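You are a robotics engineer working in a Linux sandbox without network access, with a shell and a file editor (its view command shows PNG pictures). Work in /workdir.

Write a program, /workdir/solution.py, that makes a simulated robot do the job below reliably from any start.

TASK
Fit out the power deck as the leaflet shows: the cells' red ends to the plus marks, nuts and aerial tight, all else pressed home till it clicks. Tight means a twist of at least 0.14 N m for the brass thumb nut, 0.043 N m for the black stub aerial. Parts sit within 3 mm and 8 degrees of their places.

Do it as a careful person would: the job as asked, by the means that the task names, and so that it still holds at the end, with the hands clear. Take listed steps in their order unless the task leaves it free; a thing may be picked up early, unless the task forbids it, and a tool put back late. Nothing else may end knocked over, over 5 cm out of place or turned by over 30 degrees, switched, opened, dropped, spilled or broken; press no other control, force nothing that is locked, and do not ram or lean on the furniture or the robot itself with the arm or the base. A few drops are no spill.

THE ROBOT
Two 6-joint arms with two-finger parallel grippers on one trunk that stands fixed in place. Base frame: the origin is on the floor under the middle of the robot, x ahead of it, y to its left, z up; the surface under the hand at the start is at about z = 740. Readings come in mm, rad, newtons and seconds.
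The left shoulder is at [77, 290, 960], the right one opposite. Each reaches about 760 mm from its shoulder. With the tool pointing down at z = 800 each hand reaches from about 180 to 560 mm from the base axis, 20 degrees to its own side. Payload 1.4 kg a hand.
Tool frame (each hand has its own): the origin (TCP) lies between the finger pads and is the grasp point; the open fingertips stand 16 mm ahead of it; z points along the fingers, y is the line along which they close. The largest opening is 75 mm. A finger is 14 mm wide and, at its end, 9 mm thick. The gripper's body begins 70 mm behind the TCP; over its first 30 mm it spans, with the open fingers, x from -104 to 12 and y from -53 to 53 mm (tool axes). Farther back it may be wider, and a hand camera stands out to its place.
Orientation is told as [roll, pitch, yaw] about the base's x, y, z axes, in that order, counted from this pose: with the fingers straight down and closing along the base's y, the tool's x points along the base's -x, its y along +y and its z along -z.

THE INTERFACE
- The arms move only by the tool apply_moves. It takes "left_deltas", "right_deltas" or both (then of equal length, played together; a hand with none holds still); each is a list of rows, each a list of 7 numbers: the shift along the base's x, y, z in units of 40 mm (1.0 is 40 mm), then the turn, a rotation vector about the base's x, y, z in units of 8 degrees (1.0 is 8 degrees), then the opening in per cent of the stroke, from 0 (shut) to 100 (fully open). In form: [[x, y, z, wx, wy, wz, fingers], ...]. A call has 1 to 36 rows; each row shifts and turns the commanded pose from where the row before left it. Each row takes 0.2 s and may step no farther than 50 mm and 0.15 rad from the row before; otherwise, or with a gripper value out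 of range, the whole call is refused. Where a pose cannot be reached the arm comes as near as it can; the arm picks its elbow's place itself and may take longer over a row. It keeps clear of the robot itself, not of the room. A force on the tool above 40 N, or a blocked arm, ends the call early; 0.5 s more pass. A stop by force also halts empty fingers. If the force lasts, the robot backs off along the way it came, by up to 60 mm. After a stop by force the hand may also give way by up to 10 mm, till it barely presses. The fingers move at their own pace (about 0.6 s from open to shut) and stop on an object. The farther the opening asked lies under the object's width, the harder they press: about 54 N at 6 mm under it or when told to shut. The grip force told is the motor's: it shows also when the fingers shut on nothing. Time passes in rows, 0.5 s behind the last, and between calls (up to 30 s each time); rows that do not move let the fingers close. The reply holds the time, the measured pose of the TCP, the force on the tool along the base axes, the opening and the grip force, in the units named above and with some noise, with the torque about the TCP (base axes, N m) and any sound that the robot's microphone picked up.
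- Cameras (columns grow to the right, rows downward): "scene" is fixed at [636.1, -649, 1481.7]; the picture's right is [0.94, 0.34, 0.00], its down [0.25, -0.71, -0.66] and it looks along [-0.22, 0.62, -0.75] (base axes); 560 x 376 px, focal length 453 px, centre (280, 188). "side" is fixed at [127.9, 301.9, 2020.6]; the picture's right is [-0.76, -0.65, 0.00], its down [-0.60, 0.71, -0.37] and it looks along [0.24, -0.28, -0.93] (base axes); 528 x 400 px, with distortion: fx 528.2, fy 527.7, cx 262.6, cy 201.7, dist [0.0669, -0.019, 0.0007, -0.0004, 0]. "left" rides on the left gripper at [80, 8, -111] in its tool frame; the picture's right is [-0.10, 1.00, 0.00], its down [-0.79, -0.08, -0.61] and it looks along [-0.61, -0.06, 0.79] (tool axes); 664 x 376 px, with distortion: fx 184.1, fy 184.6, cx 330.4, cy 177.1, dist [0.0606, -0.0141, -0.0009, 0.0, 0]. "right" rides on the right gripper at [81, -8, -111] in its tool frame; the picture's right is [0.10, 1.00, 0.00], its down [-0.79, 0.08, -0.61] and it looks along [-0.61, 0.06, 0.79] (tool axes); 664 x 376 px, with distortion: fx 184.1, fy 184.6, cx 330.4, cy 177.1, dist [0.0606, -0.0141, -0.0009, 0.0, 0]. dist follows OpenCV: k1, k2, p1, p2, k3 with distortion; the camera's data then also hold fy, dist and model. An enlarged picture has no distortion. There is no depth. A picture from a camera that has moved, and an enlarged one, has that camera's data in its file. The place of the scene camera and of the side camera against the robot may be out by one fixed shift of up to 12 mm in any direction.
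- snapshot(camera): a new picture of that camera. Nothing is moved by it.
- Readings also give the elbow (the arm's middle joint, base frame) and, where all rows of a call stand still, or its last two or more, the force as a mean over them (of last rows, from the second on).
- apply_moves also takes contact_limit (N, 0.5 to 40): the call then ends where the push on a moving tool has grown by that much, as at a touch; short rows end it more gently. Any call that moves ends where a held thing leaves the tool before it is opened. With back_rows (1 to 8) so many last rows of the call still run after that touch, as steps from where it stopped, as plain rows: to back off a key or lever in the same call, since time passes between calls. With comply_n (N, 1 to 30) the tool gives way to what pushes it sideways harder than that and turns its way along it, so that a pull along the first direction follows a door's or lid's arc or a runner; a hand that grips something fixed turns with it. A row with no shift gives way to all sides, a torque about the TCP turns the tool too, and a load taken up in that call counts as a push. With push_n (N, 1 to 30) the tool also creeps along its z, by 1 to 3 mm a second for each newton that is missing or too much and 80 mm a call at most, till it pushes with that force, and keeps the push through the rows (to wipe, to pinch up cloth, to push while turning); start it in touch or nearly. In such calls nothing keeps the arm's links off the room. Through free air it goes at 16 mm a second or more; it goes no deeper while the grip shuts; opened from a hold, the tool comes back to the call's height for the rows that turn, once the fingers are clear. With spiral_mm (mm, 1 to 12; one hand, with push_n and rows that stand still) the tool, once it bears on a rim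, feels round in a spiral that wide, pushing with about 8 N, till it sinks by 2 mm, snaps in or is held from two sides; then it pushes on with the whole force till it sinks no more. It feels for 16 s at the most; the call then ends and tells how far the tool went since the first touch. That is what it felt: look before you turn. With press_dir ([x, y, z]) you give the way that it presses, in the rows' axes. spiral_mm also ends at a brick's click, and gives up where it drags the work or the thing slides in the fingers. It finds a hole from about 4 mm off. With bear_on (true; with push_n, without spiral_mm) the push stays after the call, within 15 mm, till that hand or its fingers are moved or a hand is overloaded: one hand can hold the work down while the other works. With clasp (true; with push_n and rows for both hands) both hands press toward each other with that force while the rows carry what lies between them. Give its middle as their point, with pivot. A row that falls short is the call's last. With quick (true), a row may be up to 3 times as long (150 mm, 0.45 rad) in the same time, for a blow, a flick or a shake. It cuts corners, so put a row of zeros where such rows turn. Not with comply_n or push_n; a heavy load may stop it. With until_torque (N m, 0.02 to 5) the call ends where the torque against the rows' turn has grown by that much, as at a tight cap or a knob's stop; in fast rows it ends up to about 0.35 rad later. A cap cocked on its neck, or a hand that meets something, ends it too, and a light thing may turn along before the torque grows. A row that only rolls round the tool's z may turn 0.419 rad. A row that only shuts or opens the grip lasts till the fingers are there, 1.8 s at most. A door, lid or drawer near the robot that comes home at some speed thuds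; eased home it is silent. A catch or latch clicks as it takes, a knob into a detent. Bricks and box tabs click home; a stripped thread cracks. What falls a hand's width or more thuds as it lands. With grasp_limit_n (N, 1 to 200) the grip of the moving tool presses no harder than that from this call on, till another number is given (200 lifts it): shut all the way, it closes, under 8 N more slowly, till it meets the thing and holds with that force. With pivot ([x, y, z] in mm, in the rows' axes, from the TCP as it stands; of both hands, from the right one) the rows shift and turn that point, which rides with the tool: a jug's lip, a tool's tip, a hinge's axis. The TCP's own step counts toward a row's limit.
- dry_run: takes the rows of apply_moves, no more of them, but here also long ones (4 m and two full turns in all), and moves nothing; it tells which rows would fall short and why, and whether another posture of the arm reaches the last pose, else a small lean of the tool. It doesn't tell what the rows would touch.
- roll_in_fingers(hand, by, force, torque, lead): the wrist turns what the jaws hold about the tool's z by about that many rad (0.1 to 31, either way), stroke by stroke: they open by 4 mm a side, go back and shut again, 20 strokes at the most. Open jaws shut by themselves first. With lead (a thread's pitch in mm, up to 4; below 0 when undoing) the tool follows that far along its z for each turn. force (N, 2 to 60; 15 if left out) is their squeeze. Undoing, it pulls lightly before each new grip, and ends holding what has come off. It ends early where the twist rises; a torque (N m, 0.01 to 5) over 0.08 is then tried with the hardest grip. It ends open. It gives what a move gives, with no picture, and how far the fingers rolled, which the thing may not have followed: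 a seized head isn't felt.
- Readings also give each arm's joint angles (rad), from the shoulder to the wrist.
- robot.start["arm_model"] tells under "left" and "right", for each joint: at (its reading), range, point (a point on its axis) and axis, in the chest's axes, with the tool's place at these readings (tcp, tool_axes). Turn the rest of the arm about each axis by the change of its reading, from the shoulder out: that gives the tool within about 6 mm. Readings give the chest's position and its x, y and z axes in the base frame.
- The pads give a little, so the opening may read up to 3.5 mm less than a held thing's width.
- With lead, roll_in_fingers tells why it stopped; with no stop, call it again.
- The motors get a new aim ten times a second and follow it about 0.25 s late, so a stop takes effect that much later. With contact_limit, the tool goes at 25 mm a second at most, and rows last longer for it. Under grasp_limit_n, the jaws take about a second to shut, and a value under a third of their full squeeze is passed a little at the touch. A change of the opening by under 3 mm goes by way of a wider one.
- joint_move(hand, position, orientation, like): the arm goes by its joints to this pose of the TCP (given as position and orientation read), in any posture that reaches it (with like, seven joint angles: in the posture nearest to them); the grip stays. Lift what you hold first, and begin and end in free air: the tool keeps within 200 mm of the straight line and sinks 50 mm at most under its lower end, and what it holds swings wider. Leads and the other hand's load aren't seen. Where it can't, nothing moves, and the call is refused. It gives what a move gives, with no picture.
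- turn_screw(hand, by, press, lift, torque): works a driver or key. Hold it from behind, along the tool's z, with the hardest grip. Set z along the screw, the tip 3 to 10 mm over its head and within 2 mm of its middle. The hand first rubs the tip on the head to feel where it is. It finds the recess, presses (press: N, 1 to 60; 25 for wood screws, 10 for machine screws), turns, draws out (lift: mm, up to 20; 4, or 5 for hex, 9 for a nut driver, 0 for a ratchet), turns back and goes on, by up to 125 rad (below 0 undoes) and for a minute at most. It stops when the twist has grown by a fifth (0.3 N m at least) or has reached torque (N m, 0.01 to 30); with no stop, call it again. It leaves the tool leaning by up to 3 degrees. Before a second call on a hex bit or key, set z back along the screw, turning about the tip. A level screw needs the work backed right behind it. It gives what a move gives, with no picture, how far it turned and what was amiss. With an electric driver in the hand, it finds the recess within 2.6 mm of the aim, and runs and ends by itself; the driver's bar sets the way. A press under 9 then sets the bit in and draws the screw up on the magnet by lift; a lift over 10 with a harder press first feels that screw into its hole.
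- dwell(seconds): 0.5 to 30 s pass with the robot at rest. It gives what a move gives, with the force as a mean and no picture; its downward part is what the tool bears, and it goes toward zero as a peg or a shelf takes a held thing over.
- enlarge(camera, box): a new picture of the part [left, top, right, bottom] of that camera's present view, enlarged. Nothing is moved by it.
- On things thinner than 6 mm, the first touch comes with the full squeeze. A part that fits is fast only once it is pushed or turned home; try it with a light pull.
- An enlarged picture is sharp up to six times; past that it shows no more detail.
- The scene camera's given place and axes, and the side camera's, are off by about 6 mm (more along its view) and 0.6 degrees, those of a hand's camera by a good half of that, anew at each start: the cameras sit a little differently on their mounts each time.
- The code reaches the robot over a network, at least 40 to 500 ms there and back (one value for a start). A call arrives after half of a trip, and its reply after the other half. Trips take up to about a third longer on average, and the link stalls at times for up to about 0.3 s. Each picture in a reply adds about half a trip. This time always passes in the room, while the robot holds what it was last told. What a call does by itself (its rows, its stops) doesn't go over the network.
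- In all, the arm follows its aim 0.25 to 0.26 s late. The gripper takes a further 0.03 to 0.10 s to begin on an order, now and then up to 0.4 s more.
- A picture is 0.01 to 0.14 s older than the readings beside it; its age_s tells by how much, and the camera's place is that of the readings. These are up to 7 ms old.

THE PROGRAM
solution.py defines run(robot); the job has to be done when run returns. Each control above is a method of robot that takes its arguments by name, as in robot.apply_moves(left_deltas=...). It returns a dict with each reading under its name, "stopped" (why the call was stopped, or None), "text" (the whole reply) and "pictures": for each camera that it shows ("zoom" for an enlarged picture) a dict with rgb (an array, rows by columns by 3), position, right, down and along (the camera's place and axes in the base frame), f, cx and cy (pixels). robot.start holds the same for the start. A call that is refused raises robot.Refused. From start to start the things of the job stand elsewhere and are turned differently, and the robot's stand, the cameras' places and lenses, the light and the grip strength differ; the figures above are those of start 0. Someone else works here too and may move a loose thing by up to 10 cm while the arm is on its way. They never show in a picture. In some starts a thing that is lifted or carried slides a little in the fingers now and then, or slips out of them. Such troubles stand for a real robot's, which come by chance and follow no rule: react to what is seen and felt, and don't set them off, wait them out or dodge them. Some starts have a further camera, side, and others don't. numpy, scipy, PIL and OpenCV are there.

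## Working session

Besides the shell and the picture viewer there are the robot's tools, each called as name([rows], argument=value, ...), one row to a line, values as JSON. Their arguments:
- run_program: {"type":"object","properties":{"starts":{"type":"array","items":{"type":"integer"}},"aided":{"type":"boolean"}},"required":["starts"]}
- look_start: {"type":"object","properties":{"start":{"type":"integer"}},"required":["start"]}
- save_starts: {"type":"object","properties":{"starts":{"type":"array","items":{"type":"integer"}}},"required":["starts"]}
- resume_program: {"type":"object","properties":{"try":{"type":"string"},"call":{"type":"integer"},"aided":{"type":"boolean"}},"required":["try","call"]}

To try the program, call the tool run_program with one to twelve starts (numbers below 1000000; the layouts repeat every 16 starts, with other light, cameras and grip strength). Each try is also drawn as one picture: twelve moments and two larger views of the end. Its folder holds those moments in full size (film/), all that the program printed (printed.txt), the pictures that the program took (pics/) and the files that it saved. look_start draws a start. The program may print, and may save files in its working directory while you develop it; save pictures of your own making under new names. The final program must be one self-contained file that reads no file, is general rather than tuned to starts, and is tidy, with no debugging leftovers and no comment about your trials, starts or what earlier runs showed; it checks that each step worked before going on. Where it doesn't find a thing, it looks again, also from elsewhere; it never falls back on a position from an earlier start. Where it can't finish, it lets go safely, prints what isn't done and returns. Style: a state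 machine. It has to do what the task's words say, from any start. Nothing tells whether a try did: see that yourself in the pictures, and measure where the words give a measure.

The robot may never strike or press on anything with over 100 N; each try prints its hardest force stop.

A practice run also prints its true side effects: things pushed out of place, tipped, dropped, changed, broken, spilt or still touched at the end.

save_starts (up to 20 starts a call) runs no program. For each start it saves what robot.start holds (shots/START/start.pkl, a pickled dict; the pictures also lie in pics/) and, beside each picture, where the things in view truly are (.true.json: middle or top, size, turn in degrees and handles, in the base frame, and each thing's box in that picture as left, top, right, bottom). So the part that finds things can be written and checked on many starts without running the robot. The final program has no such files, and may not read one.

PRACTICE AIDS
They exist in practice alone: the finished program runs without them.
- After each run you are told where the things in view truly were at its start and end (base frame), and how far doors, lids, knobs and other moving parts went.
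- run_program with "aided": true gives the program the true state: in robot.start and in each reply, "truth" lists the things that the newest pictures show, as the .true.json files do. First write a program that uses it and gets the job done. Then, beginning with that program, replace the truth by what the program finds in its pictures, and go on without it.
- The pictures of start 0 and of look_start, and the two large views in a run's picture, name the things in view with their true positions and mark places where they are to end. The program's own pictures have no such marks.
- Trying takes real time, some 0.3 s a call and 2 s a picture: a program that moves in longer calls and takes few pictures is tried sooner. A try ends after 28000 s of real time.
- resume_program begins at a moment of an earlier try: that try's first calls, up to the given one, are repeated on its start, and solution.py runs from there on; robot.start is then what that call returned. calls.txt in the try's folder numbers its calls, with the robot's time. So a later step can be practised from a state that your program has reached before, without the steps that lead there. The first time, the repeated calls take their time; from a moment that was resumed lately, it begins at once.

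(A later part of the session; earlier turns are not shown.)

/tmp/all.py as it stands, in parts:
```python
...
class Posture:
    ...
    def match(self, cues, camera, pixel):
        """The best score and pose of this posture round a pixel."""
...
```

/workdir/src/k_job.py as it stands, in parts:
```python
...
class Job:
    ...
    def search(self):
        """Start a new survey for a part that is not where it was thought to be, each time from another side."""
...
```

```bash
cd /workdir; python3 - <<'E'
import re,os,collections,numpy as np
D=collections.defaultdict(list); A=collections.defaultdict(list)
for run in sorted(os.listdir('runs')):
    if run[:3] not in('019','021','023'): continue
    kind=None; L=[re.sub(' +',' ',l) for l in open(f'runs/{run}/dbg.txt')]
    for i,l in enumerate(L):
        if m:=re.match(r'\d+ plan ([a-z ]+) (left|right) tilt ([\d.]+) .* width ([\d.]+)',l): kind,w,rough=m[1],float(m[4]),'rough' in l
        if (m:=re.match(r'\d+ pick miss .* gap ([\d.]+)',l)) and not rough: D[kind].append(round(float(m[1])-w,1))
        if m:=re.match(r'(\d+) at \[ ?(\S+) (\S+) (\S+) ?\] .* F \[ ?\S+ \S+ (\S+) ?\]',l):
            nxt=next((x for x in L[i+1:i+14] if re.search(' (pressed|span|held) ',x)),'')
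            snap=any('snap' in x for x in L[max(0,i-4):i]) 
            if not snap: A[kind].append('%.1f%s'%(float(m[4]),'!' if ' held ' in nxt else '' if 'True' in nxt or 'span' in nxt else '?'))
for k,v in D.items(): print(k,np.percentile(v,[0,5,50,95,100]).round(1),[x for x in v if x>-0.5 or x<-2.8])
for k,v in A.items():
    if k not in('board',): print(k,' '.join(sorted((x for x in v if x[-1] in '!?' or float(x)>3.4),key=lambda s:float(s.rstrip('!?')))))
E
```

```text
board [-1.7 -1.6 -1.3 -1.1 10.4] [10.4]
thumb nut [-2.4 -2.2 -1.9 -1.4 10.7] [10.7]
receiver [-1.4 -1.4 -1.  -0.6 -0.2] [-0.2]
aerial [-2.  -1.9 -1.5 -0.4 -0.3] [-0.4, -0.4, -0.3]
blue fuse [-1.8 -1.6 -1.3 10.6 10.8] [10.5, 10.7, 10.6, 10.6, 5.5, 6.8, 10.4, 10.4, 10.6, 10.3, 10.8, 10.6]
red fuse [-18.9  -1.7  -1.3  -1.1  -0.9] [-18.9]
arming link [-1.7 -1.6 -1.4 -1.1 -1.1] []
cell [-8.7 -2.2 -1.7 -1.5 11.2] [-8.7, 11.2]
clamp [-1.2 -1.2 -1.   8.8 11.2] [11.2, 11.1]
charger [-1.6 -1.5 -1.3 -1.  -0.8] []
driver [-1.7 -1.6 -1.3  6.5 11.5] [6.7, 6.5, 10.6, 11.5]
relay [-15.6  -1.5  -1.2   0.8   0.9] [0.7, 0.9, -15.6, 0.5, 0.8]
thumb nut 3.8 4.0 4.0 4.2 4.2 4.3 4.3 4.3 4.4 4.4 4.4 4.5 4.5 4.5 4.5 4.5 4.6 4.6 4.7 4.7 4.7 4.7 4.8 4.8 4.8 4.8 4.8 4.9 4.9 4.9 4.9 5.0 5.0 5.1 5.1 5.1 5.1 5.1 5.1 5.1 5.2 5.2 5.3 5.3 5.3 5.6! 5.6! 5.6! 7.1! 9.0!
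receiver 2.9? 3.2! 4.8! 5.0! 5.4! 5.6! 5.6! 5.6! 5.7! 5.7! 5.7! 5.8! 6.0! 6.0! 6.1! 6.2! 6.2! 6.3! 6.4! 6.9! 7.1! 7.2! 7.2! 7.6! 7.8! 7.9! 7.9! 8.1! 8.1! 8.2! 8.2! 8.3! 8.3! 8.4! 8.4! 8.5! 8.5! 8.5! 8.9! 9.5!
aerial 3.5 4.1! 4.1!
blue fuse -2.8? 3.5 3.5 3.5 3.6 3.7 3.8 3.8 3.9 3.9 3.9 4.0 4.2? 4.3! 4.3! 4.6! 4.6! 4.8! 6.8! 6.9! 7.6!
red fuse 3.7 3.8 3.8 4.0 4.1 4.5! 4.7! 4.9! 5.4!
cell 4.5 4.5 4.7 4.7 4.7 4.7 4.7 4.8 4.8 4.9 4.9 5.0 5.0 5.0 5.0 5.0 5.1 5.2 5.2 5.2 5.2 5.2 5.3 5.4 5.4 5.4 5.4 5.5 5.6 5.6 5.7 5.8 5.8 5.8 5.8 5.9 5.9 6.0 6.1 6.2 6.3 6.3 6.5 6.8 7.9? 10.1 11.6?
clamp 4.9! 5.0! 5.2! 5.3! 5.3! 5.5! 5.5! 5.7! 6.2! 6.2! 7.2! 7.3! 8.4! 9.7! 10.1! 10.1! 10.2! 10.4! 10.4! 10.6! 10.7! 10.8!
relay -2.1? 0.5? 1.2? 1.9? 2.9? 3.5 3.8 3.8 3.9 3.9 3.9 3.9 4.1 4.1 4.4! 4.4! 4.7! 4.8! 4.8! 4.8! 4.9! 5.0! 5.1! 5.2! 5.4! 5.5! 5.7! 5.8! 5.8! 5.9! 5.9! 6.0! 6.2! 6.6! 6.8! 6.8! 7.0! 7.1! 7.3! 7.3! 7.5! 7.7! 7.9! 9.2! 10.0! 11.1! 16.7! 19.4! 21.7! 22.4!
driver -0.7? -0.1? 0.2? 0.5? 0.5? 0.9? 1.2? 2.3? 4.4!
arming link 9.2! 10.6! 10.9! 11.1! 11.2! 11.3!
```

```bash
cd /workdir; wc -l src/*.py; sed -n 1,420p src/k_job.py
```

```text
   129 src/a_geom.py
    75 src/b_kin.py
   148 src/c_shapes.py
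   343 src/d_vision.py
   245 src/e_kit.py
   347 src/f_arm.py
   185 src/g_find.py
   151 src/h_bench.py
    85 src/i_move.py
   311 src/j_plan.py
   721 src/k_job.py
  2740 total


# ---------------------------------------------------------------------------
# The job, as a state machine: each state is a method that returns the next
# ---------------------------------------------------------------------------

TIME_LIMIT = 6000
MOST_TRIES, MOST_REPLANS, MOST_TROUBLES = 14, 5, 60
PIVOT_GRIP, STROKE_GRIP = 2.5, 30


class Progress:
    """How far the work on one part has come, and what has been tried."""

    def __init__(self, seats, clicks):
        self.kind, self.seats, self.clicks_before = seats[0].kind, seats, clicks
        self.mishaps, self.misses, self.probe = [], [], np.zeros(2)
        self.tries = self.stagings = self.searches = self.pushes = 0
        self.slant = self.rise = 0.0
        self.placed = self.tight = False
        self.felt_rise = None


def next_probe(misses, sight):
    """The likeliest place for a part's guides, given where they were not. Pictures are least sure along their sight."""
    grid = np.moveaxis(np.mgrid[-12:13, -12:13] / 4, 0, -1)
    along, across = grid @ unit(sight[:2]), grid @ unit([-sight[1], sight[0]])
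    belief = np.exp(-np.hypot(along, across / 0.65))
    for miss in misses:
        belief *= 1 - 0.9 * np.exp(-((grid - miss) ** 2).sum(2) ** 2)
    return grid[np.unravel_index(ndimage.gaussian_filter(belief, 2.0).argmax(), belief.shape)]


class Job:

    def __init__(self, robot):
        self.ear = Ear()
        self.hands = [Hand(robot, side, self.ear) for side in ('left', 'right')]
        self.postures = [(kind, kind.usual) for kind in (*KINDS, STAND)]
        self.bench = self.part = self.thing = self.move = self.focus = self.sought = self.failure = None
        self.troubles, self.suspects = 0, []

    # ----- what several states need -----

    @property
    def able_hands(self):
        return [hand for hand in self.hands if hand.deck_sightings > 2]

    @property
    def empty_seats(self):
        return [seat for seat in SEATS if not self.bench or seat not in self.bench.fitted]

    @property
    def clicked(self):
        """Whether the present part has clicked, with no pop since."""
        return self.ear.last_click > self.part.clicks_before

    def planner(self, thing, least_room=0.3):
        return Planner(self.bench, self.able_hands, thing, self.part.seats, self.part.mishaps, least_room)

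    def travel(self, hand, target):
        """Bring a hand to a pose by a safe way, once the other is out of the way."""
        for other in self.hands:
            if other is not hand and norm(other.tool[:3, 3] - other.home[:3, 3]) > 40:
                other.swing(*route(other, self.bench.obstacles(), other.home))
        try:
            hand.swing(*route(hand, self.bench.obstacles(), target))
        except Trouble:
            hand.model.barred += [] if hand.held else [target]
            raise

    def look_at(self, point, slant=0.0):
        """Observe the bench round a point with the hand that sees it best, if there is a place to look from."""
        obstacles = self.bench.obstacles()
        options = [(*viewpoint(hand, obstacles, point, slant), hand) for hand in self.able_hands]
        _, tool, hand = min(options, key=lambda option: option[0] + 60 * (norm(option[2].tool - option[2].home) < 40))
        if tool is not None:
            hand.opening = 12
            self.travel(hand, tool)
            self.bench.observe(hand, point, [(kind, posture) for kind, posture in self.postures if self.bench.loose_count(kind)])

    def widen_search(self, kind):
        """From now on look for parts of this kind however they may lie."""
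        self.postures += [(kind, posture) for posture in kind.postures if (kind, posture) not in self.postures]

    def spot_deck(self, hand):
        """Search what a hand's camera shows for the deck; its pose, or None."""
        picture, rough = hand.look(apply(hand.tool, [-45, 0, 220]), 950), []
        cues = Cues(picture, 3, 10, picture.covered(hand.blockers()))
        for pixel in np.mgrid[30:picture.size[0]:60, 30:picture.size[1]:60].reshape(2, -1).T:
            place = ground(picture, hand.camera, pixel)
            if place[0] > 200 and min(norm((place - other.kinematics.foot)[:2]) for other in self.hands) < 540:
                rough.append(DECK.usual.match(cues, hand.camera, pixel))
        for score, where in sorted(rough, key=lambda match: -match[0])[:2]:
            if score:
                picture = hand.look(where[:3, 3], 500)
                guesses = [inv(hand.camera) @ where @ pose(turn=rot_z(flip)) for flip in (0, math.pi)]
                fits = [locate(picture, DECK.shape, guess, np.linalg.inv(spread(guess, 15, [3, 3, 5])), hand.blockers())
                        for guess in guesses]
                worse, fit = sorted(fits, key=lambda fit: fit.score)
                log('deck', hand.side, worse.score, fit.score, fit.count)  # dev
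                if fit.score > max(0.62, worse.score + 0.08) and fit.count > 300:
                    deck = level(hand.camera @ fit.pose, DECK_Z)
                    hand.model.learn(hand.q, hand.sense, deck, fit.pose, fit.doubt(0.25, 0.08))
                    return deck
        return None

    def measure_held(self, doubt, toward=(0, 0, 0), guesses=()):
        """Measure the held part between the fingers, near one of some guesses, and the hand against the deck."""
        hand, load = self.move.hand, self.move.hand.held
        view = self.bench.view(hand, apply(hand.tool, load.middle) + toward, 75 + 1.2 * load.kind.radius, deck_hides=False)
        tool, fuse = hand.tool, load.kind in FUSES

        def match_at(where, doubt):
            lever = motion_at((tool @ where)[:3, 3] - apply(tool, [0, 0, 10]))
            turn = 2 if fuse else (3 if load.kind.fold else 1.2) * doubt
            covariance = np.linalg.inv(spread(tool, [doubt, 0.4, doubt], [1, turn, 1]))
            return Match(view, Thing(load.kind, tool @ where, lever @ covariance @ lever.T), search=True)

        # A fuse's top face fits at any slant, so its slants are tried one by one and weighed by how many edges they explain.
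        slants = [load.pose @ turned_about(load.kind.middle, rot_y(slant * DEG)) for slant in range(-30, 31, 6) if fuse]
        for doubt, guesses in ((doubt, guesses), (6, slants)):
            match = max((match_at(guess, doubt) for guess in guesses or [load.pose]), key=lambda match: match.fit.support)
            log('held', match.agreement, match.fit.score, difference(load.pose, inv(tool) @ match.thing.pose) / [1, 1, 1, DEG, DEG, DEG], hand.gap, load.gauged)  # dev
            if match.agreement > 0.4 and load.may_lie_at(inv(tool) @ match.thing.pose):
                load.update(inv(tool) @ match.thing.pose, hand.model.mount)
                break

    def has_slid(self):
        slid = untwist(self.move.hand.held.pose @ self.move.grasp.held)
        return norm(slid[:3]) > 4 or norm(slid[3:]) > 6 * DEG

    def offset(self):
        """How far the held part is from its goal."""
        return difference(self.move.goal, self.move.hand.tool @ self.move.hand.held.pose)

    def tool_for(self, shift):
        """The tool's pose that holds the part at its goal, shifted by so much."""
        return shifted(self.move.goal, shift) @ inv(self.move.hand.held.pose)

    def gauge_at(self, height):
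        """Take in that the held part touches something at this height above its goal."""
        hand = self.move.hand
        log('  gauge', self.offset()[:3] @ self.bench.deck[:3, :3], height, hand.force)  # dev
        hand.held.pose = inv(hand.tool) @ at_height(hand.tool @ hand.held.pose, hand.camera, self.move.goal[2, 3] + height)
        hand.held.gauged = True

    def let_go(self, thing, extra=0.0):
        """Take the load off, open the fingers till they are free, and lift them clear of a thing."""
        hand = self.move.hand
        hand.line(hand.tool)
        width, hand.held = hand.held.width if hand.held else hand.gap, None
        hand.grip(width + 2 * RELEASE_PLAY + extra)
        for _ in range(3):
            if hand.squeeze > 1.5 and hand.gap > hand.opening - 1:
                log('  wedged', hand.gap, hand.opening, hand.squeeze)  # dev
                hand.grip(hand.gap + 4)
        top = apply(thing.pose, thing.kind.shape.corners)[:, 2].max()
        hand.shift([0, 0, max(15, top + 10 - apply(hand.tool, [0, 0, 16])[2])], pace=8)

    # ----- states that get to know the bench -----

    def find_deck(self):
        for azimuth in (None, 0.6, 0.0, -0.6, 1.0):
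            for hand in sorted(self.hands, key=lambda hand: abs(hand.tool[1, 3])):
                if azimuth is not None:
                    facing = pose(hand.kinematics.foot, rot_z(-azimuth * np.sign(hand.kinematics.foot[1])))
                    hand.swing(facing @ pose([290, 0, 990], TOOL_DOWN))
                deck = self.spot_deck(hand)
                if deck is not None:
                    self.bench = Bench(deck)
                    return self.calibrate
                if azimuth is not None:
                    hand.swing(hand.home)
        return self.give_up('the deck was not found')

    def calibrate(self):
        """Let each arm learn its errors from pictures of its own fingers and of the deck."""
        bench = self.bench
        for hand in (hand for hand in self.hands if hand.deck_sightings < 8):
            for opening in (46, 26):
                hand.grip(opening)
                hand.sight(hand.look(apply(hand.tool, [0, 0, 10]), 80), fingertips(hand.gap), np.eye(4), on_tool=True)
            poses = calibration_poses(hand, bench)
            for _ in range(14):
                poses = [tool for tool in poses if hand.model.margin(tool) > 0.1]
                if not poses or hand.deck_sightings >= 8:
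                    break
                gains = [information_gain(hand, bench.deck, tool) - 0.002 * norm((tool - hand.tool)[:3, 3]) for tool in poses]
                self.travel(hand, poses.pop(int(np.argmax(gains))))
                picture = hand.look(bench.deck[:3, 3], 340)
                if hand.sight(picture, bench.assembly, bench.deck, hand.blockers()):
                    hand.balance = hand.balance * white_balance(picture, DECK.shape, inv(hand.camera) @ bench.deck) ** 0.6
            log('errors', hand.side, len(poses), hand.balance, hand.model.errors / np.where(hand.model.SPREAD > 1, 1, DEG))  # dev
        if not self.able_hands:
            return self.give_up('the cameras could not be set by the deck')
        self.focus, self.sought = bench.deck[:3, 3], {kind: bench.loose_count(kind) for kind in KINDS}
        return self.survey

    def survey(self):
        """Look over the bench, outward from the focus, till what is sought is found."""
        bench = self.bench
        missing = [kind for kind in self.sought if sum(t.quality > SURE for t in bench.loose(kind)) < self.sought[kind]]
        if not missing or self.failure:
            return self.choose
        for thing in (t for kind in missing for t in bench.loose(kind) if t.quality <= SURE and not t.examined):
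            thing.examined = True
            self.look_at(thing.middle)
            return self.survey
        distance = np.linalg.norm(bench.places - bench.deck[:3, 3], axis=2)
        reach = np.min([np.linalg.norm((bench.places - hand.kinematics.foot)[..., :2], axis=2) for hand in self.hands], 0)
        wanted = ndimage.binary_opening(~bench.seen & (distance < 500) & (reach < 680) & (bench.places[..., 0] > 180), np.ones((3, 3)))
        if not wanted.any():
            return self.choose
        worth = wanted * np.exp(-np.linalg.norm(bench.places - self.focus, axis=2) / 120)
        worth = ndimage.gaussian_filter(worth, (16, 8), mode='constant')
        best = np.unravel_index(worth.argmax(), worth.shape)
        self.look_at(bench.places[best], self.part.slant if self.part else 0.0)
        if (bench.seen & wanted).sum() < 100:
            bench.seen[max(best[0] - 25, 0):best[0] + 26, max(best[1] - 15, 0):best[1] + 16] = True
        return self.survey

    def search(self):
        """Start a new survey for a part that is not where it was thought to be, each time from another side."""
        part = self.part
        part.searches += 1
        if part.searches > 5:
            return self.give_up(f'the {part.kind.name} was not found')
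        self.widen_search(part.kind)
        self.sought, part.slant = {part.kind: 1}, (0.0, 0.6, -0.6)[(part.searches - 1) % 3]
        self.bench.seen[:] = False
        return self.survey

    # ----- states that fetch a part -----

    def choose(self):
        """Take the leaflet's next part, and have a fresh look at where it lies."""
        self.move, seats = None, self.empty_seats
        if not seats or self.failure:
            return self.finish
        if max(hand.time for hand in self.hands) > TIME_LIMIT:
            return self.give_up('the time is up')
        part = self.part = self.part or Progress([seat for seat in seats if seat.kind is seats[0].kind], self.ear.clicks)
        things = self.bench.loose(part.kind)
        if not things:
            return self.search
        self.focus = things[0].middle
        self.look_at(self.focus, part.slant)
        things = [thing for thing in self.bench.loose(part.kind) if thing.quality > (SURE if part.searches < 2 else 0.4)]
        if not things:
            return self.search
        self.thing = min(things, key=lambda thing: norm(thing.middle - self.focus))
        self.thing.pose = self.thing.settled().pose
        return self.plan

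    def plan(self):
        """Decide which hand takes the part, how, and where to."""
        part, thing = self.part, self.thing
        part.tries += 1
        if part.tries > MOST_TRIES:
            return self.give_up(f'the {part.kind.name} would not go in')
        thing.pose = shifted(thing.pose, [0, 0, max(0, TABLE_Z - thing.kind.lowest(thing.pose))])
        for least_room in (0.3, -1.5, -6):
            planner, reluctance = self.planner(thing, least_room), 2.0 * part.stagings
            self.move = planner.first_move(planner.picks(), reluctance)
            limit = self.move.cost - reluctance if self.move else math.inf
            if limit > 7:
                self.move = planner.shifting(limit) or self.move
            if self.move:
                m = self.move; log('plan', part.kind.name, m.hand.side, 'tilt', m.grasp.tilt / DEG, 'cost', m.cost, 'seat', m.seat and m.seat.pose[:3, 3], 'width', m.grasp.width, untwist(inv(m.grasp.tool))[:3], least_room, 'rough' * m.grasp.rough)  # dev
                return self.approach
        log('no plan', part.kind.name, untwist(self.thing.pose))  # dev
        part.tries += 2
        part.slant = 0.6 if part.slant <= 0 else -0.6
        return self.choose

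    def approach(self):
        """Bring the open fingers near the part and measure it from there."""
        bench, move, hand, thing = self.bench, self.move, self.move.hand, self.thing
        hand.opening = move.grasp.opening
        planned = move.start @ move.grasp.tool
        self.travel(hand, planned @ STANDOFF)
        view = bench.view(hand, thing.middle, 70 + 2 * thing.kind.radius)
        others = [other.blocker(view.camera) for other in bench.things if other is not thing and other.near(thing, 20)]
        expected = Thing(thing.kind, move.start)
        match = Match(view, expected, others, search=True)
        log('close', match.agreement, match.fit.score, difference(move.start, match.thing.pose) / [1, 1, 1, DEG, DEG, DEG], 'lowest', thing.kind.lowest(match.thing.pose) - TABLE_Z)  # dev
        other_way = Match(view, expected.flipped(), others, search=True) if match.agreement < 0.7 else match
        if other_way.agreement > max(0.5, match.agreement + 0.1):
            thing.pose = other_way.thing.settled().pose
            return self.plan
        if match.agreement < 0.35:
            self.part.mishaps.append((hand, planned))
            bench.doubted.append(thing)
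            return self.choose
        thing.pose = move.start = match.thing.settled().pose
        for seat, symmetry in itertools.product(self.part.seats, thing.kind.symmetries):
            offset = difference(bench.goal(seat) @ symmetry, thing.pose)
            if norm(offset[:2]) < 2 and offset[2] < thing.kind.entry and norm(offset[3:]) < 9 * DEG and self.part.pushes < 3:
                move.goal, move.seat, self.part.placed = bench.goal(seat) @ symmetry, seat, True
                bench.things.remove(thing)
                return self.inspect
        target, obstacles = thing.pose @ move.grasp.tool, bench.obstacles(without=thing)
        room, planned_room = (obstacles.clearance(gripper(hand.opening), tool)[0] for tool in (target, planned))
        reachable = all(hand.model.margin(shifted(target, [0, 0, rise])) > 0 for rise in (0, 30))
        return self.pick if reachable and room > min(0, planned_room) - 1.5 else self.plan

    def pick(self):
        """Close the fingers on the part and lift it."""
        move, hand, grasp = self.move, self.move.hand, self.move.grasp
        target = move.start @ grasp.tool
        foot = self.part.kind.lowest(move.start)
        spare = apply(target, gripper(grasp.opening).corners)[:, 2].min() - foot
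        by_touch = spare < 3 and foot < TABLE_Z + 5
        hand.settle(target @ pose([0, 0, -14]), within=0.8)
        met = hand.advance(shifted(target, [0, 0, 2 * by_touch]), target[:3, 2], 4)
        if by_touch and not met:
            met = hand.advance(shifted(target, [0, 0, -spare - 3]))
        if met:
            hand.line(shifted(hand.tool, [0, 0, 0.5]))
        miss = apply(inv(target), hand.tool[:3, 3])
        if miss[2] > -4:
            hand.grip(0)
        log('pick', 'miss', miss, 'touch', by_touch, met, 'gap', hand.gap, hand.force)  # dev
        least, most = (3, grasp.opening - 3) if grasp.rough else (grasp.width - 4.5, grasp.width + 2)
        if not least < hand.gap < most:
            self.part.mishaps.append((hand, target))
            hand.grip(grasp.opening)
            hand.line(target @ STANDOFF)
            return self.choose
        hand.held = Load(self.part.kind, shifted(inv(grasp.held), -miss * [1, 0, not met]), grasp.width)
        if grasp.rough:
            hand.held.width, hand.held.replans = hand.gap + 1, MOST_REPLANS
        self.bench.things.remove(self.thing)
        self.part.pushes, self.part.felt_rise = 0, None
        hand.shift([0, 0, 25])
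        return self.carry

    def carry(self):
        move, hand, part = self.move, self.move.hand, self.part
        if move.stroke:
            return self.pivot
        if move.seat is None:
            self.travel(hand, self.tool_for([0, 0, 18]))
            return self.put_down
        part.misses, part.probe, part.clicks_before = [], np.zeros(2), self.ear.clicks
        self.travel(hand, self.tool_for(self.bench.beside(move.seat) + [0, 0, part.kind.entry + 14]))
        return self.gauge if part.kind.thread else self.align

    def replan(self):
        """Decide anew what to do with the part in the hand, as it now lies between the fingers."""
        hand, load, part = self.move.hand, self.move.hand.held, self.part
        planner = self.planner(Thing(load.kind, hand.tool @ load.pose), -1.8)
        picks = [Move(0.0, hand, Grasp(inv(load.pose), inv(load.pose), load.width, load.width, load.tilt, 0.0))]
        part.tries += 0.5
        load.replans += 1
        hopeful = load.replans <= MOST_REPLANS and part.tries < MOST_TRIES and not self.failure
        move = (hopeful and planner.first_move(picks, 3 + 2.0 * part.stagings)) or planner.riddance(picks)
        if move is None:
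            return self.set_down
        log('replan', 'tilt', move.grasp.tilt / DEG, 'cost', move.cost, move.seat and move.seat.pose[:3, 3], bool(move.stroke))  # dev
        self.move = move
        return self.carry

    def pivot(self):
        """Stand a fuse up between the fingers: hold it lightly and push its blades against a wall."""
        hand, load, stroke = self.move.hand, self.move.hand.held, self.move.stroke
        out, along = stroke.wall[:3, :2].T
        self.travel(hand, shifted(stroke.tools[0], 5 * out + [0, 0, 12]))
        self.measure_held(2)
        if self.has_slid():
            return self.replan
        before = inv(load.pose)
        stroke = Stroke(stroke.wall, stroke.lean, before)
        log('pivot', 'wall', apply(inv(self.bench.deck), stroke.wall[:3, 3]), 'lean', stroke.lean / DEG, 'slant', slant_of(before) / DEG, 'by', stroke.angle / DEG, 'hinge', hinge(before), apply(load.pose, hinge(before)))  # dev
        hand.settle(shifted(stroke.tools[0], 2 * out), within=0.8)
        hand.grip(0, squeeze=PIVOT_GRIP)
        arc = np.array([tool[:3, 3] for tool in stroke.tools])
        for _ in range(24):
            here = hand.tool[:3, 3]
            short = (here - arc[-1]) @ out
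            rise = np.interp(1.2 - here @ out, -arc @ out, arc[:, 2]) - here[2]
            log('   stroke', 'short', short, 'rise', rise, 'F', hand.force @ stroke.wall[:3, :3], 'lag', hand.lag[:3] @ stroke.wall[:3, :3], hand.gap, hand.squeeze)  # dev
            if short < -0.5 or hand.lag[:3] @ out < -20:
                break
            hand.shift(-out * min(2, short + 1.5) + 0.4 * along * ((arc[0] - here) @ along) + [0, 0, 0.8 * rise])
        done = np.interp(-here @ out, -arc @ out, np.linspace(0, stroke.angle, len(arc)))
        hand.line(shifted(hand.tool, 5 * out + [0, 0, 2]))
        hand.grip(0)
        self.measure_held(1.5, guesses=[inv(pivoted(before, done + more * DEG)) for more in range(-14, 9, 4)])
        log('   now slant', slant_of(inv(load.pose)) / DEG, 'tip', load.pose[:3, 3], 'tilt', math.acos((hand.tool @ load.pose)[2, 2]) / DEG)  # dev
        return self.replan

    def put_down(self):
        """Put the part on the table, to take it up again in a better grip."""
        hand = self.move.hand
        self.measure_held(2)
        hand.line(self.tool_for([0, 0, 6]))
        return self.set_down

    def set_down(self):
        """Lower the part till it touches something, and let it go."""
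        hand = self.move.hand
        thing = Thing(hand.held.kind, hand.tool @ hand.held.pose)
        hand.advance(shifted(hand.tool, [0, 0, TABLE_Z - 5 - thing.kind.lowest(thing.pose)]))
        thing.pose = hand.tool @ hand.held.pose
        log('down', thing.kind.lowest(thing.pose) - TABLE_Z)  # dev
        self.let_go(thing, 2)
        self.bench.things.append(thing)
        self.widen_search(thing.kind)
        self.part.stagings += 1
        return self.choose

    # ----- states that fit a part -----

    def gauge(self):
        """Touch down beside the stud, to learn how far the part stands out of the fingers."""
        hand, part = self.move.hand, self.part
        beside = self.bench.beside(self.move.seat)
        self.measure_held(2, 8 * DOWN)
```

```bash
cd /workdir; sed -n 420,800p src/k_job.py
```

```text
        self.measure_held(2, 8 * DOWN)
        if self.has_slid():
            return self.replan
        hand.settle(self.tool_for(beside + [0, 0, part.kind.entry + 3]), within=1.0)
        hand.advance(self.tool_for(beside + 7 * DOWN), step=2.5)
        hand.bear(4.5)
        self.measure_held(1, 5 * DOWN)
        if hand.force[2] > 2.5 and abs(self.offset()[2]) < 5.5:
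            self.gauge_at(0)
        hand.line(self.tool_for(beside + [0, 0, part.kind.entry + 5]))
        if hand.held.gauged:
            hand.settle(self.tool_for([0, 0, part.kind.entry + 5]), within=1.0)
        return self.align

    def align(self):
        """Bring the part squarely over its seat, by what the camera shows of both."""
        hand, kind = self.move.hand, self.part.kind
        above = [*self.part.probe, kind.entry + 5]
        for doubt in (2, 1, 1):
            self.measure_held(doubt, 8 * DOWN)
            if self.has_slid() or (kind.thread and not hand.held.gauged):
                return self.replan
            miss = self.offset() - [*above, 0, 0, 0]
            log('align', miss / [1, 1, 1, DEG, DEG, DEG], self.part.probe)  # dev
            if norm(miss[:2]) < 1.0 and abs(miss[2]) < 3 and norm(miss[3:]) < min(2 * DEG, 0.6 / kind.radius):
                break
            hand.settle(self.tool_for(above), within=0.8)
        return self.insert

    def insert(self):
        """Lower the part into its guides."""
        hand, kind = self.move.hand, self.part.kind
        if kind.thread:
            hand.grip(0, squeeze=kind.thread.starting_grip)
        hand.advance(self.tool_for([*self.part.probe, -2]), step=2.5)
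        if kind.thread:
            hand.bear(4.5)
        elif self.offset()[2] > kind.caught and not self.clicked:
            hand.press(8)
        log('  at', self.offset()[:3] @ self.bench.deck[:3, :3], self.offset()[3:] @ self.bench.deck[:3, :3] / DEG, 'F', hand.force, 'lag', hand.lag[:3])  # dev
        if self.offset()[2] > kind.caught and not self.clicked:
            return self.feel
        self.part.placed = True
        hand.shift(-0.7 * hand.lag[:3] * [1, 1, 0])
        return self.start_thread if kind.thread else self.press

    def feel(self):
        """The part has landed on the rim of its guides: note where, lift it, and choose where to try next."""
        move, hand, part, kind = self.move, self.move.hand, self.part, self.part.kind
        self.measure_held(1, 5 * DOWN)
        if abs(self.offset()[2] - kind.entry) < 2 and not hand.held.gauged:
            self.gauge_at(kind.entry)
        part.misses.append(self.offset()[:2])
        pops, touch = self.ear.pops, hand.tool
        if kind.thread:
            hand.line(shifted(touch, [0, 0, 4]))
            if self.ear.pops > pops or self.bench.raised(hand, move.goal[:3, 3]) > 1.8:
                log('  caught after all')  # dev
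                part.placed = True
                hand.line(touch)
                return self.start_thread
        hand.line(shifted(touch, [0, 0, max(5, kind.entry + 5 - difference(move.goal, touch @ hand.held.pose)[2])]))
        if len(part.misses) > 7:
            part.tries += 2
            part.mishaps.append((hand, touch))
            hand.held.gauged = False
            hand.held.replans += 2
            return self.replan
        part.probe = next_probe(part.misses, move.goal[:3, 3] - hand.camera[:3, 3])
        hand.settle(self.tool_for([*part.probe, kind.entry + 5]), within=0.8)
        return self.align

    def press(self):
        """Push the part home, still holding it."""
        hand = self.move.hand
        if self.part.kind.clicks and (not self.clicked or self.offset()[2] > 3):
            hand.press(20)
        if hand.force[2] < 5:
            hand.bear(7)
        log('  pressed', self.clicked, self.offset()[2], hand.force)  # dev
        return self.release

    def release(self):
        self.let_go(Thing(self.part.kind, self.move.goal), 2 * bool(self.part.kind.thread))
        return self.inspect

    def inspect(self):
        """Look at the part on its seat, and go on by what shows."""
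        bench, move, part, kind = self.bench, self.move, self.part, self.part.kind
        view = bench.view(move.hand, apply(move.goal, kind.middle), 75 + 1.2 * kind.radius, deck_hides=False)
        covariance = np.linalg.inv(spread(np.eye(4), [0.5, 0.5, 2], 2))
        match = max((Match(view, Thing(kind, shifted(move.goal, [0, 0, rise]), covariance),
                           [(bench.assembly, inv(view.camera) @ bench.deck, -0.3)], search=True)
                     for rise in (0, 4)), key=lambda match: match.agreement)
        offset = difference(move.goal, match.thing.pose)
        log('  result', kind.name, match.agreement, offset[:3] @ bench.deck[:3, :3], offset[3:] / DEG, self.clicked or part.tight)  # dev
        there = match.agreement > 0.3 and norm(offset[:2]) < 2.5 and -3.5 < offset[2] < kind.entry + 3
        part.rise = offset[2] * there
        if kind.thread:
            home = part.tight and part.rise < (7 if move.seat.on else 3)
        elif kind.clicks:
            low = part.rise < 1.8 if part.felt_rise is None else part.felt_rise < 3.3
            home = low and (self.clicked or (there and part.pushes > 1))
        else:
            home = there and part.rise < 2 and norm(offset[3:5]) < 1.5 * DEG
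        if home:
            return self.seated
        if not there:
            return self.lost
        part.pushes += 1
        if kind.thread:
            return self.screw if part.pushes < 5 else self.give_up(f'the {kind.name} would not tighten')
        if part.pushes < 3:
            return self.push_home
        if any(seat.on is move.seat for seat in bench.fitted):
            return self.seated
        self.thing, part.placed = match.thing, False
        bench.things.append(self.thing)
        return self.plan

    def push_home(self):
        """Press on top of the part with the shut fingers, and feel how high it then stands."""
        move, kind = self.move, self.part.kind
        planner = self.planner(Thing(kind, move.goal), -1.0)
        top = apply(move.goal, kind.button) + [0, 0, self.part.rise]
        tools = [pose(top, rot_z(yaw_of(move.goal) + yaw) @ rot_y(tilt) @ TOOL_DOWN) @ pose([0, 0, -16])
                 for yaw in np.arange(8) * math.pi / 4 for tilt in (0, -0.2, 0.2)]
        costs = [(planner.cost(hand, shifted(tool, 2 * DOWN), 0) + 30 * (1 + tool[2, 2]) + apart(tool, hand.tool) / 300, hand, tool)
                 for hand in self.able_hands for tool in tools]
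        cost, hand, tool = min(costs, key=lambda option: option[0])
        if cost == math.inf:
            return self.inspect
        move.hand, hand.opening, clicks = hand, 8, self.ear.clicks
        self.travel(hand, shifted(tool, [0, 0, 12]))
        self.bench.view(hand, top, 110)
        hand.grip(0)
        hand.settle(shifted(tool, [0, 0, 4]), within=1.0)
        hand.advance(shifted(tool, 8 * DOWN))
        if self.ear.clicks == clicks:
            hand.press(23)
        hand.press(9)
        self.part.felt_rise = self.part.rise + hand.tool[2, 3] - tool[2, 3]
        log('  pushed', self.clicked, self.part.felt_rise, hand.force)  # dev
        hand.line(shifted(hand.tool, [0, 0, 14]))
        hand.grip(8 if self.suspects else 34)
        return self.inspect

    def turning(self, hand, tool):
        """Poses of the tool round the seat's axis, counterclockwise, as far to both sides as the hand has room to go."""
        obstacles, shape = self.bench.obstacles(), gripper(round(self.part.kind.thread.width + 7))
        sides = []
        for sign in (-1, 1):
            tools = (turned_about(self.move.goal[:3, 3], rot_z(sign * 0.14 * k)) @ tool for k in range(sign > 0, 24))
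            sides.append(list(itertools.takewhile(
                lambda other: hand.model.margin(other) > 0.08 and obstacles.clearance(shape, other)[0] > 0.3, tools)))
        return sides[0][::-1] + sides[1]

    def start_thread(self):
        """Give the part its first turn while bearing on it, so that it stays on its stud."""
        hand = self.move.hand
        start = shifted(hand.tool, [*-self.offset()[:2], -1.5])
        tools = self.turning(hand, start)
        here = min(range(len(tools)), key=lambda k: apart(tools[k], start), default=0)
        log('  span', len(tools), here)  # dev
        hand.follow([hand.joints(tool) for tool in tools[here::-1]])
        log('  first', self.offset()[:3], hand.force, hand.torque)  # dev
        return self.release

    def screw(self):
        """Run the part down its thread, stroke by stroke, till it resists."""
        move, kind = self.move, self.part.kind
        grips = [pose(move.goal[:3, 3] + [0, 0, kind.floor + 17.5], rot_z(yaw) @ TOOL_DOWN) for yaw in (0, 0.8, -0.8)]
        tools, hand = max(((self.turning(hand, grip), hand) for hand in self.able_hands for grip in grips),
                          key=lambda option: min(len(option[0]), 22) + 3 * (option[1] is move.hand))
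        if len(tools) < 4:
            return self.give_up(f'there is no room to turn the {kind.name}')
        move.hand, hand.opening = hand, kind.thread.width + 7
        first = min(range(len(tools)), key=lambda k: abs(k - len(tools) / 2))
        self.travel(hand, shifted(tools[first], [0, 0, max(14, kind.top - kind.floor + 10)]))
        self.bench.view(hand, move.goal[:3, 3], 110)
        hand.settle(tools[first], within=1.0)
        twists = []
        for stroke in range(math.ceil(55 / (0.14 * len(tools)))):
            if not self.wind_back(tools[1 if stroke else first:], STROKE_GRIP):
                break
            hand.follow([hand.joints(shifted(tool, 2 * DOWN)) for tool in tools[-2::-1]])
            twists.append(hand.twist)
            idle = min(np.median(twists), 0.08)
            log('  stroke', stroke, len(tools), 'twist %.3f' % hand.twist, 'T', hand.torque, 'F', hand.force, hand.lag[:3], hand.gap)  # dev
            rolled_off = hand.gap < kind.thread.width - 4 or norm(hand.lag[:2]) > 4
            if rolled_off or hand.torque[2] > 0.14 or hand.twist > idle + 0.1:
                self.part.tight = self.tighten(tools, idle)
                if self.part.tight:
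                    break
        return self.release

    def wind_back(self, tools, squeeze):
        """Open the fingers, turn them back and grip anew. Tells whether the part is between them."""
        hand, width = self.move.hand, self.part.kind.thread.width
        hand.grip(width + 7)
        hand.follow([hand.joints(tool) for tool in tools])
        hand.grip(0, squeeze=squeeze)
        return abs(hand.gap - width) < 4

    def tighten(self, tools, idle):
        """Grip the part hard and turn it on in small steps. Tells whether it took well over the twist asked for."""
        hand, thread, twists = self.move.hand, self.part.kind.thread, [0.0, 0.0]
        self.wind_back(tools[1:], thread.final_grip)
        for tool in tools[-2::-1]:
            hand.follow([hand.joints(shifted(tool, DOWN))])
            twists.append((hand.twist - idle + hand.torque[2] - 0.04) / 2)
            log('  tighten', 'twist %.3f' % hand.twist, twists[-1], 'T', hand.torque, 'F', hand.force)  # dev
            if min(twists[-2:]) > 1.4 * thread.tight + 0.08:
                break
        return sorted(twists)[-2] > 1.15 * thread.tight + 0.04

    def seated(self):
        """Note the part as fitted. After a pop that no click has made good, its neighbours need another look."""
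        bench, move, ear = self.bench, self.move, self.ear
        bench.set_fitted(move.seat, move.goal)
        if move.seat.kind in (BOARD, NUT):
            bench.measure_board(move.hand)
        clipped = [seat for seat in bench.fitted if seat.kind.clicks]
        if ear.clicks - ear.pops >= len(clipped):
            self.suspects = []
        elif ear.popped_at is not None:
            clipped.sort(key=lambda seat: norm((bench.goal(seat)[:3, 3] - ear.popped_at)[:2]))
            self.suspects = [seat for seat in clipped if seat is not move.seat][:3]
        self.part = ear.popped_at = None
        return self.review if self.suspects else self.choose

    def review(self):
        """Press a part that may have come loose once more."""
        seat = self.suspects.pop(0)
        self.part = Progress([seat], self.ear.clicks)
        self.part.placed, self.part.pushes = True, 2
        self.move = Move(0.0, self.move.hand, goal=self.bench.deck @ self.bench.fitted[seat], seat=seat)
        self.bench.set_fitted(seat, None)
        log('review', seat.kind.name)  # dev
        return self.push_home

    # ----- states for when something has gone wrong, and the end -----

    def lost(self):
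        """Search for a part that has left the hand or its seat, outward from the hand."""
        part = self.part
        part.placed, part.tight, part.felt_rise, part.tries = False, False, None, part.tries + 1
        self.widen_search(part.kind)
        self.focus, self.sought = np.r_[self.move.hand.tool[:2, 3], TABLE_Z], {part.kind: self.bench.loose_count(part.kind)}
        self.bench.seen[:], self.move = False, None
        return self.survey

    def recover(self, trouble):
        """Get clear after a stop or a slip, and take the work up again from how things now are."""
        self.troubles += 1
        log('TROUBLE', repr(trouble))  # dev
        if self.troubles > MOST_TROUBLES:
            return self.give_up(str(trouble)) if self.troubles < MOST_TROUBLES + 5 else None
        if self.failure and not self.bench:
            return None
        if self.part is None or self.move is None:
            return self.find_deck if self.bench is None else self.calibrate if self.sought is None else self.survey
        hand, load = self.move.hand, self.move.hand.held
        if self.part.placed:
            return self.release
        self.part.mishaps.append((hand, hand.tool))
        if not load and hand.opening < hand.gap - 1:
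            hand.grip(hand.gap + 7)
        raised = lifted(hand, hand.tool, 25, 0)
        if hand.model.margin(raised) > 0:
            hand.line(raised)
        if load:
            hand.grip(0)
            load.gauged = False
            self.measure_held(4)
            return self.replan
        return self.lost if isinstance(trouble, Slip) else self.choose

    def give_up(self, why):
        """Note why the job cannot be finished; the next state lets go of what is held."""
        self.failure = self.failure or why
        hand = self.move and self.move.hand
        return self.finish if not (hand and hand.held) else self.release if self.part.placed else self.replan

    def finish(self):
        """Take the hands clear of the work."""
        for hand in self.hands if self.bench else ():
            hand.swing(*route(hand, self.bench.obstacles(), hand.home))


def run(robot):
    job = Job(robot)
    state = job.find_deck
    while state:
        try:
            state = state()
        except (Trouble, robot.Refused, ArithmeticError, ValueError) as trouble:
            state = functools.partial(job.recover, trouble)
    if job.empty_seats:
        print(f'Stopped: {job.failure}. Not fitted:', ', '.join(seat.kind.name for seat in job.empty_seats))
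    else:
        print('The power deck is fitted out.')
```

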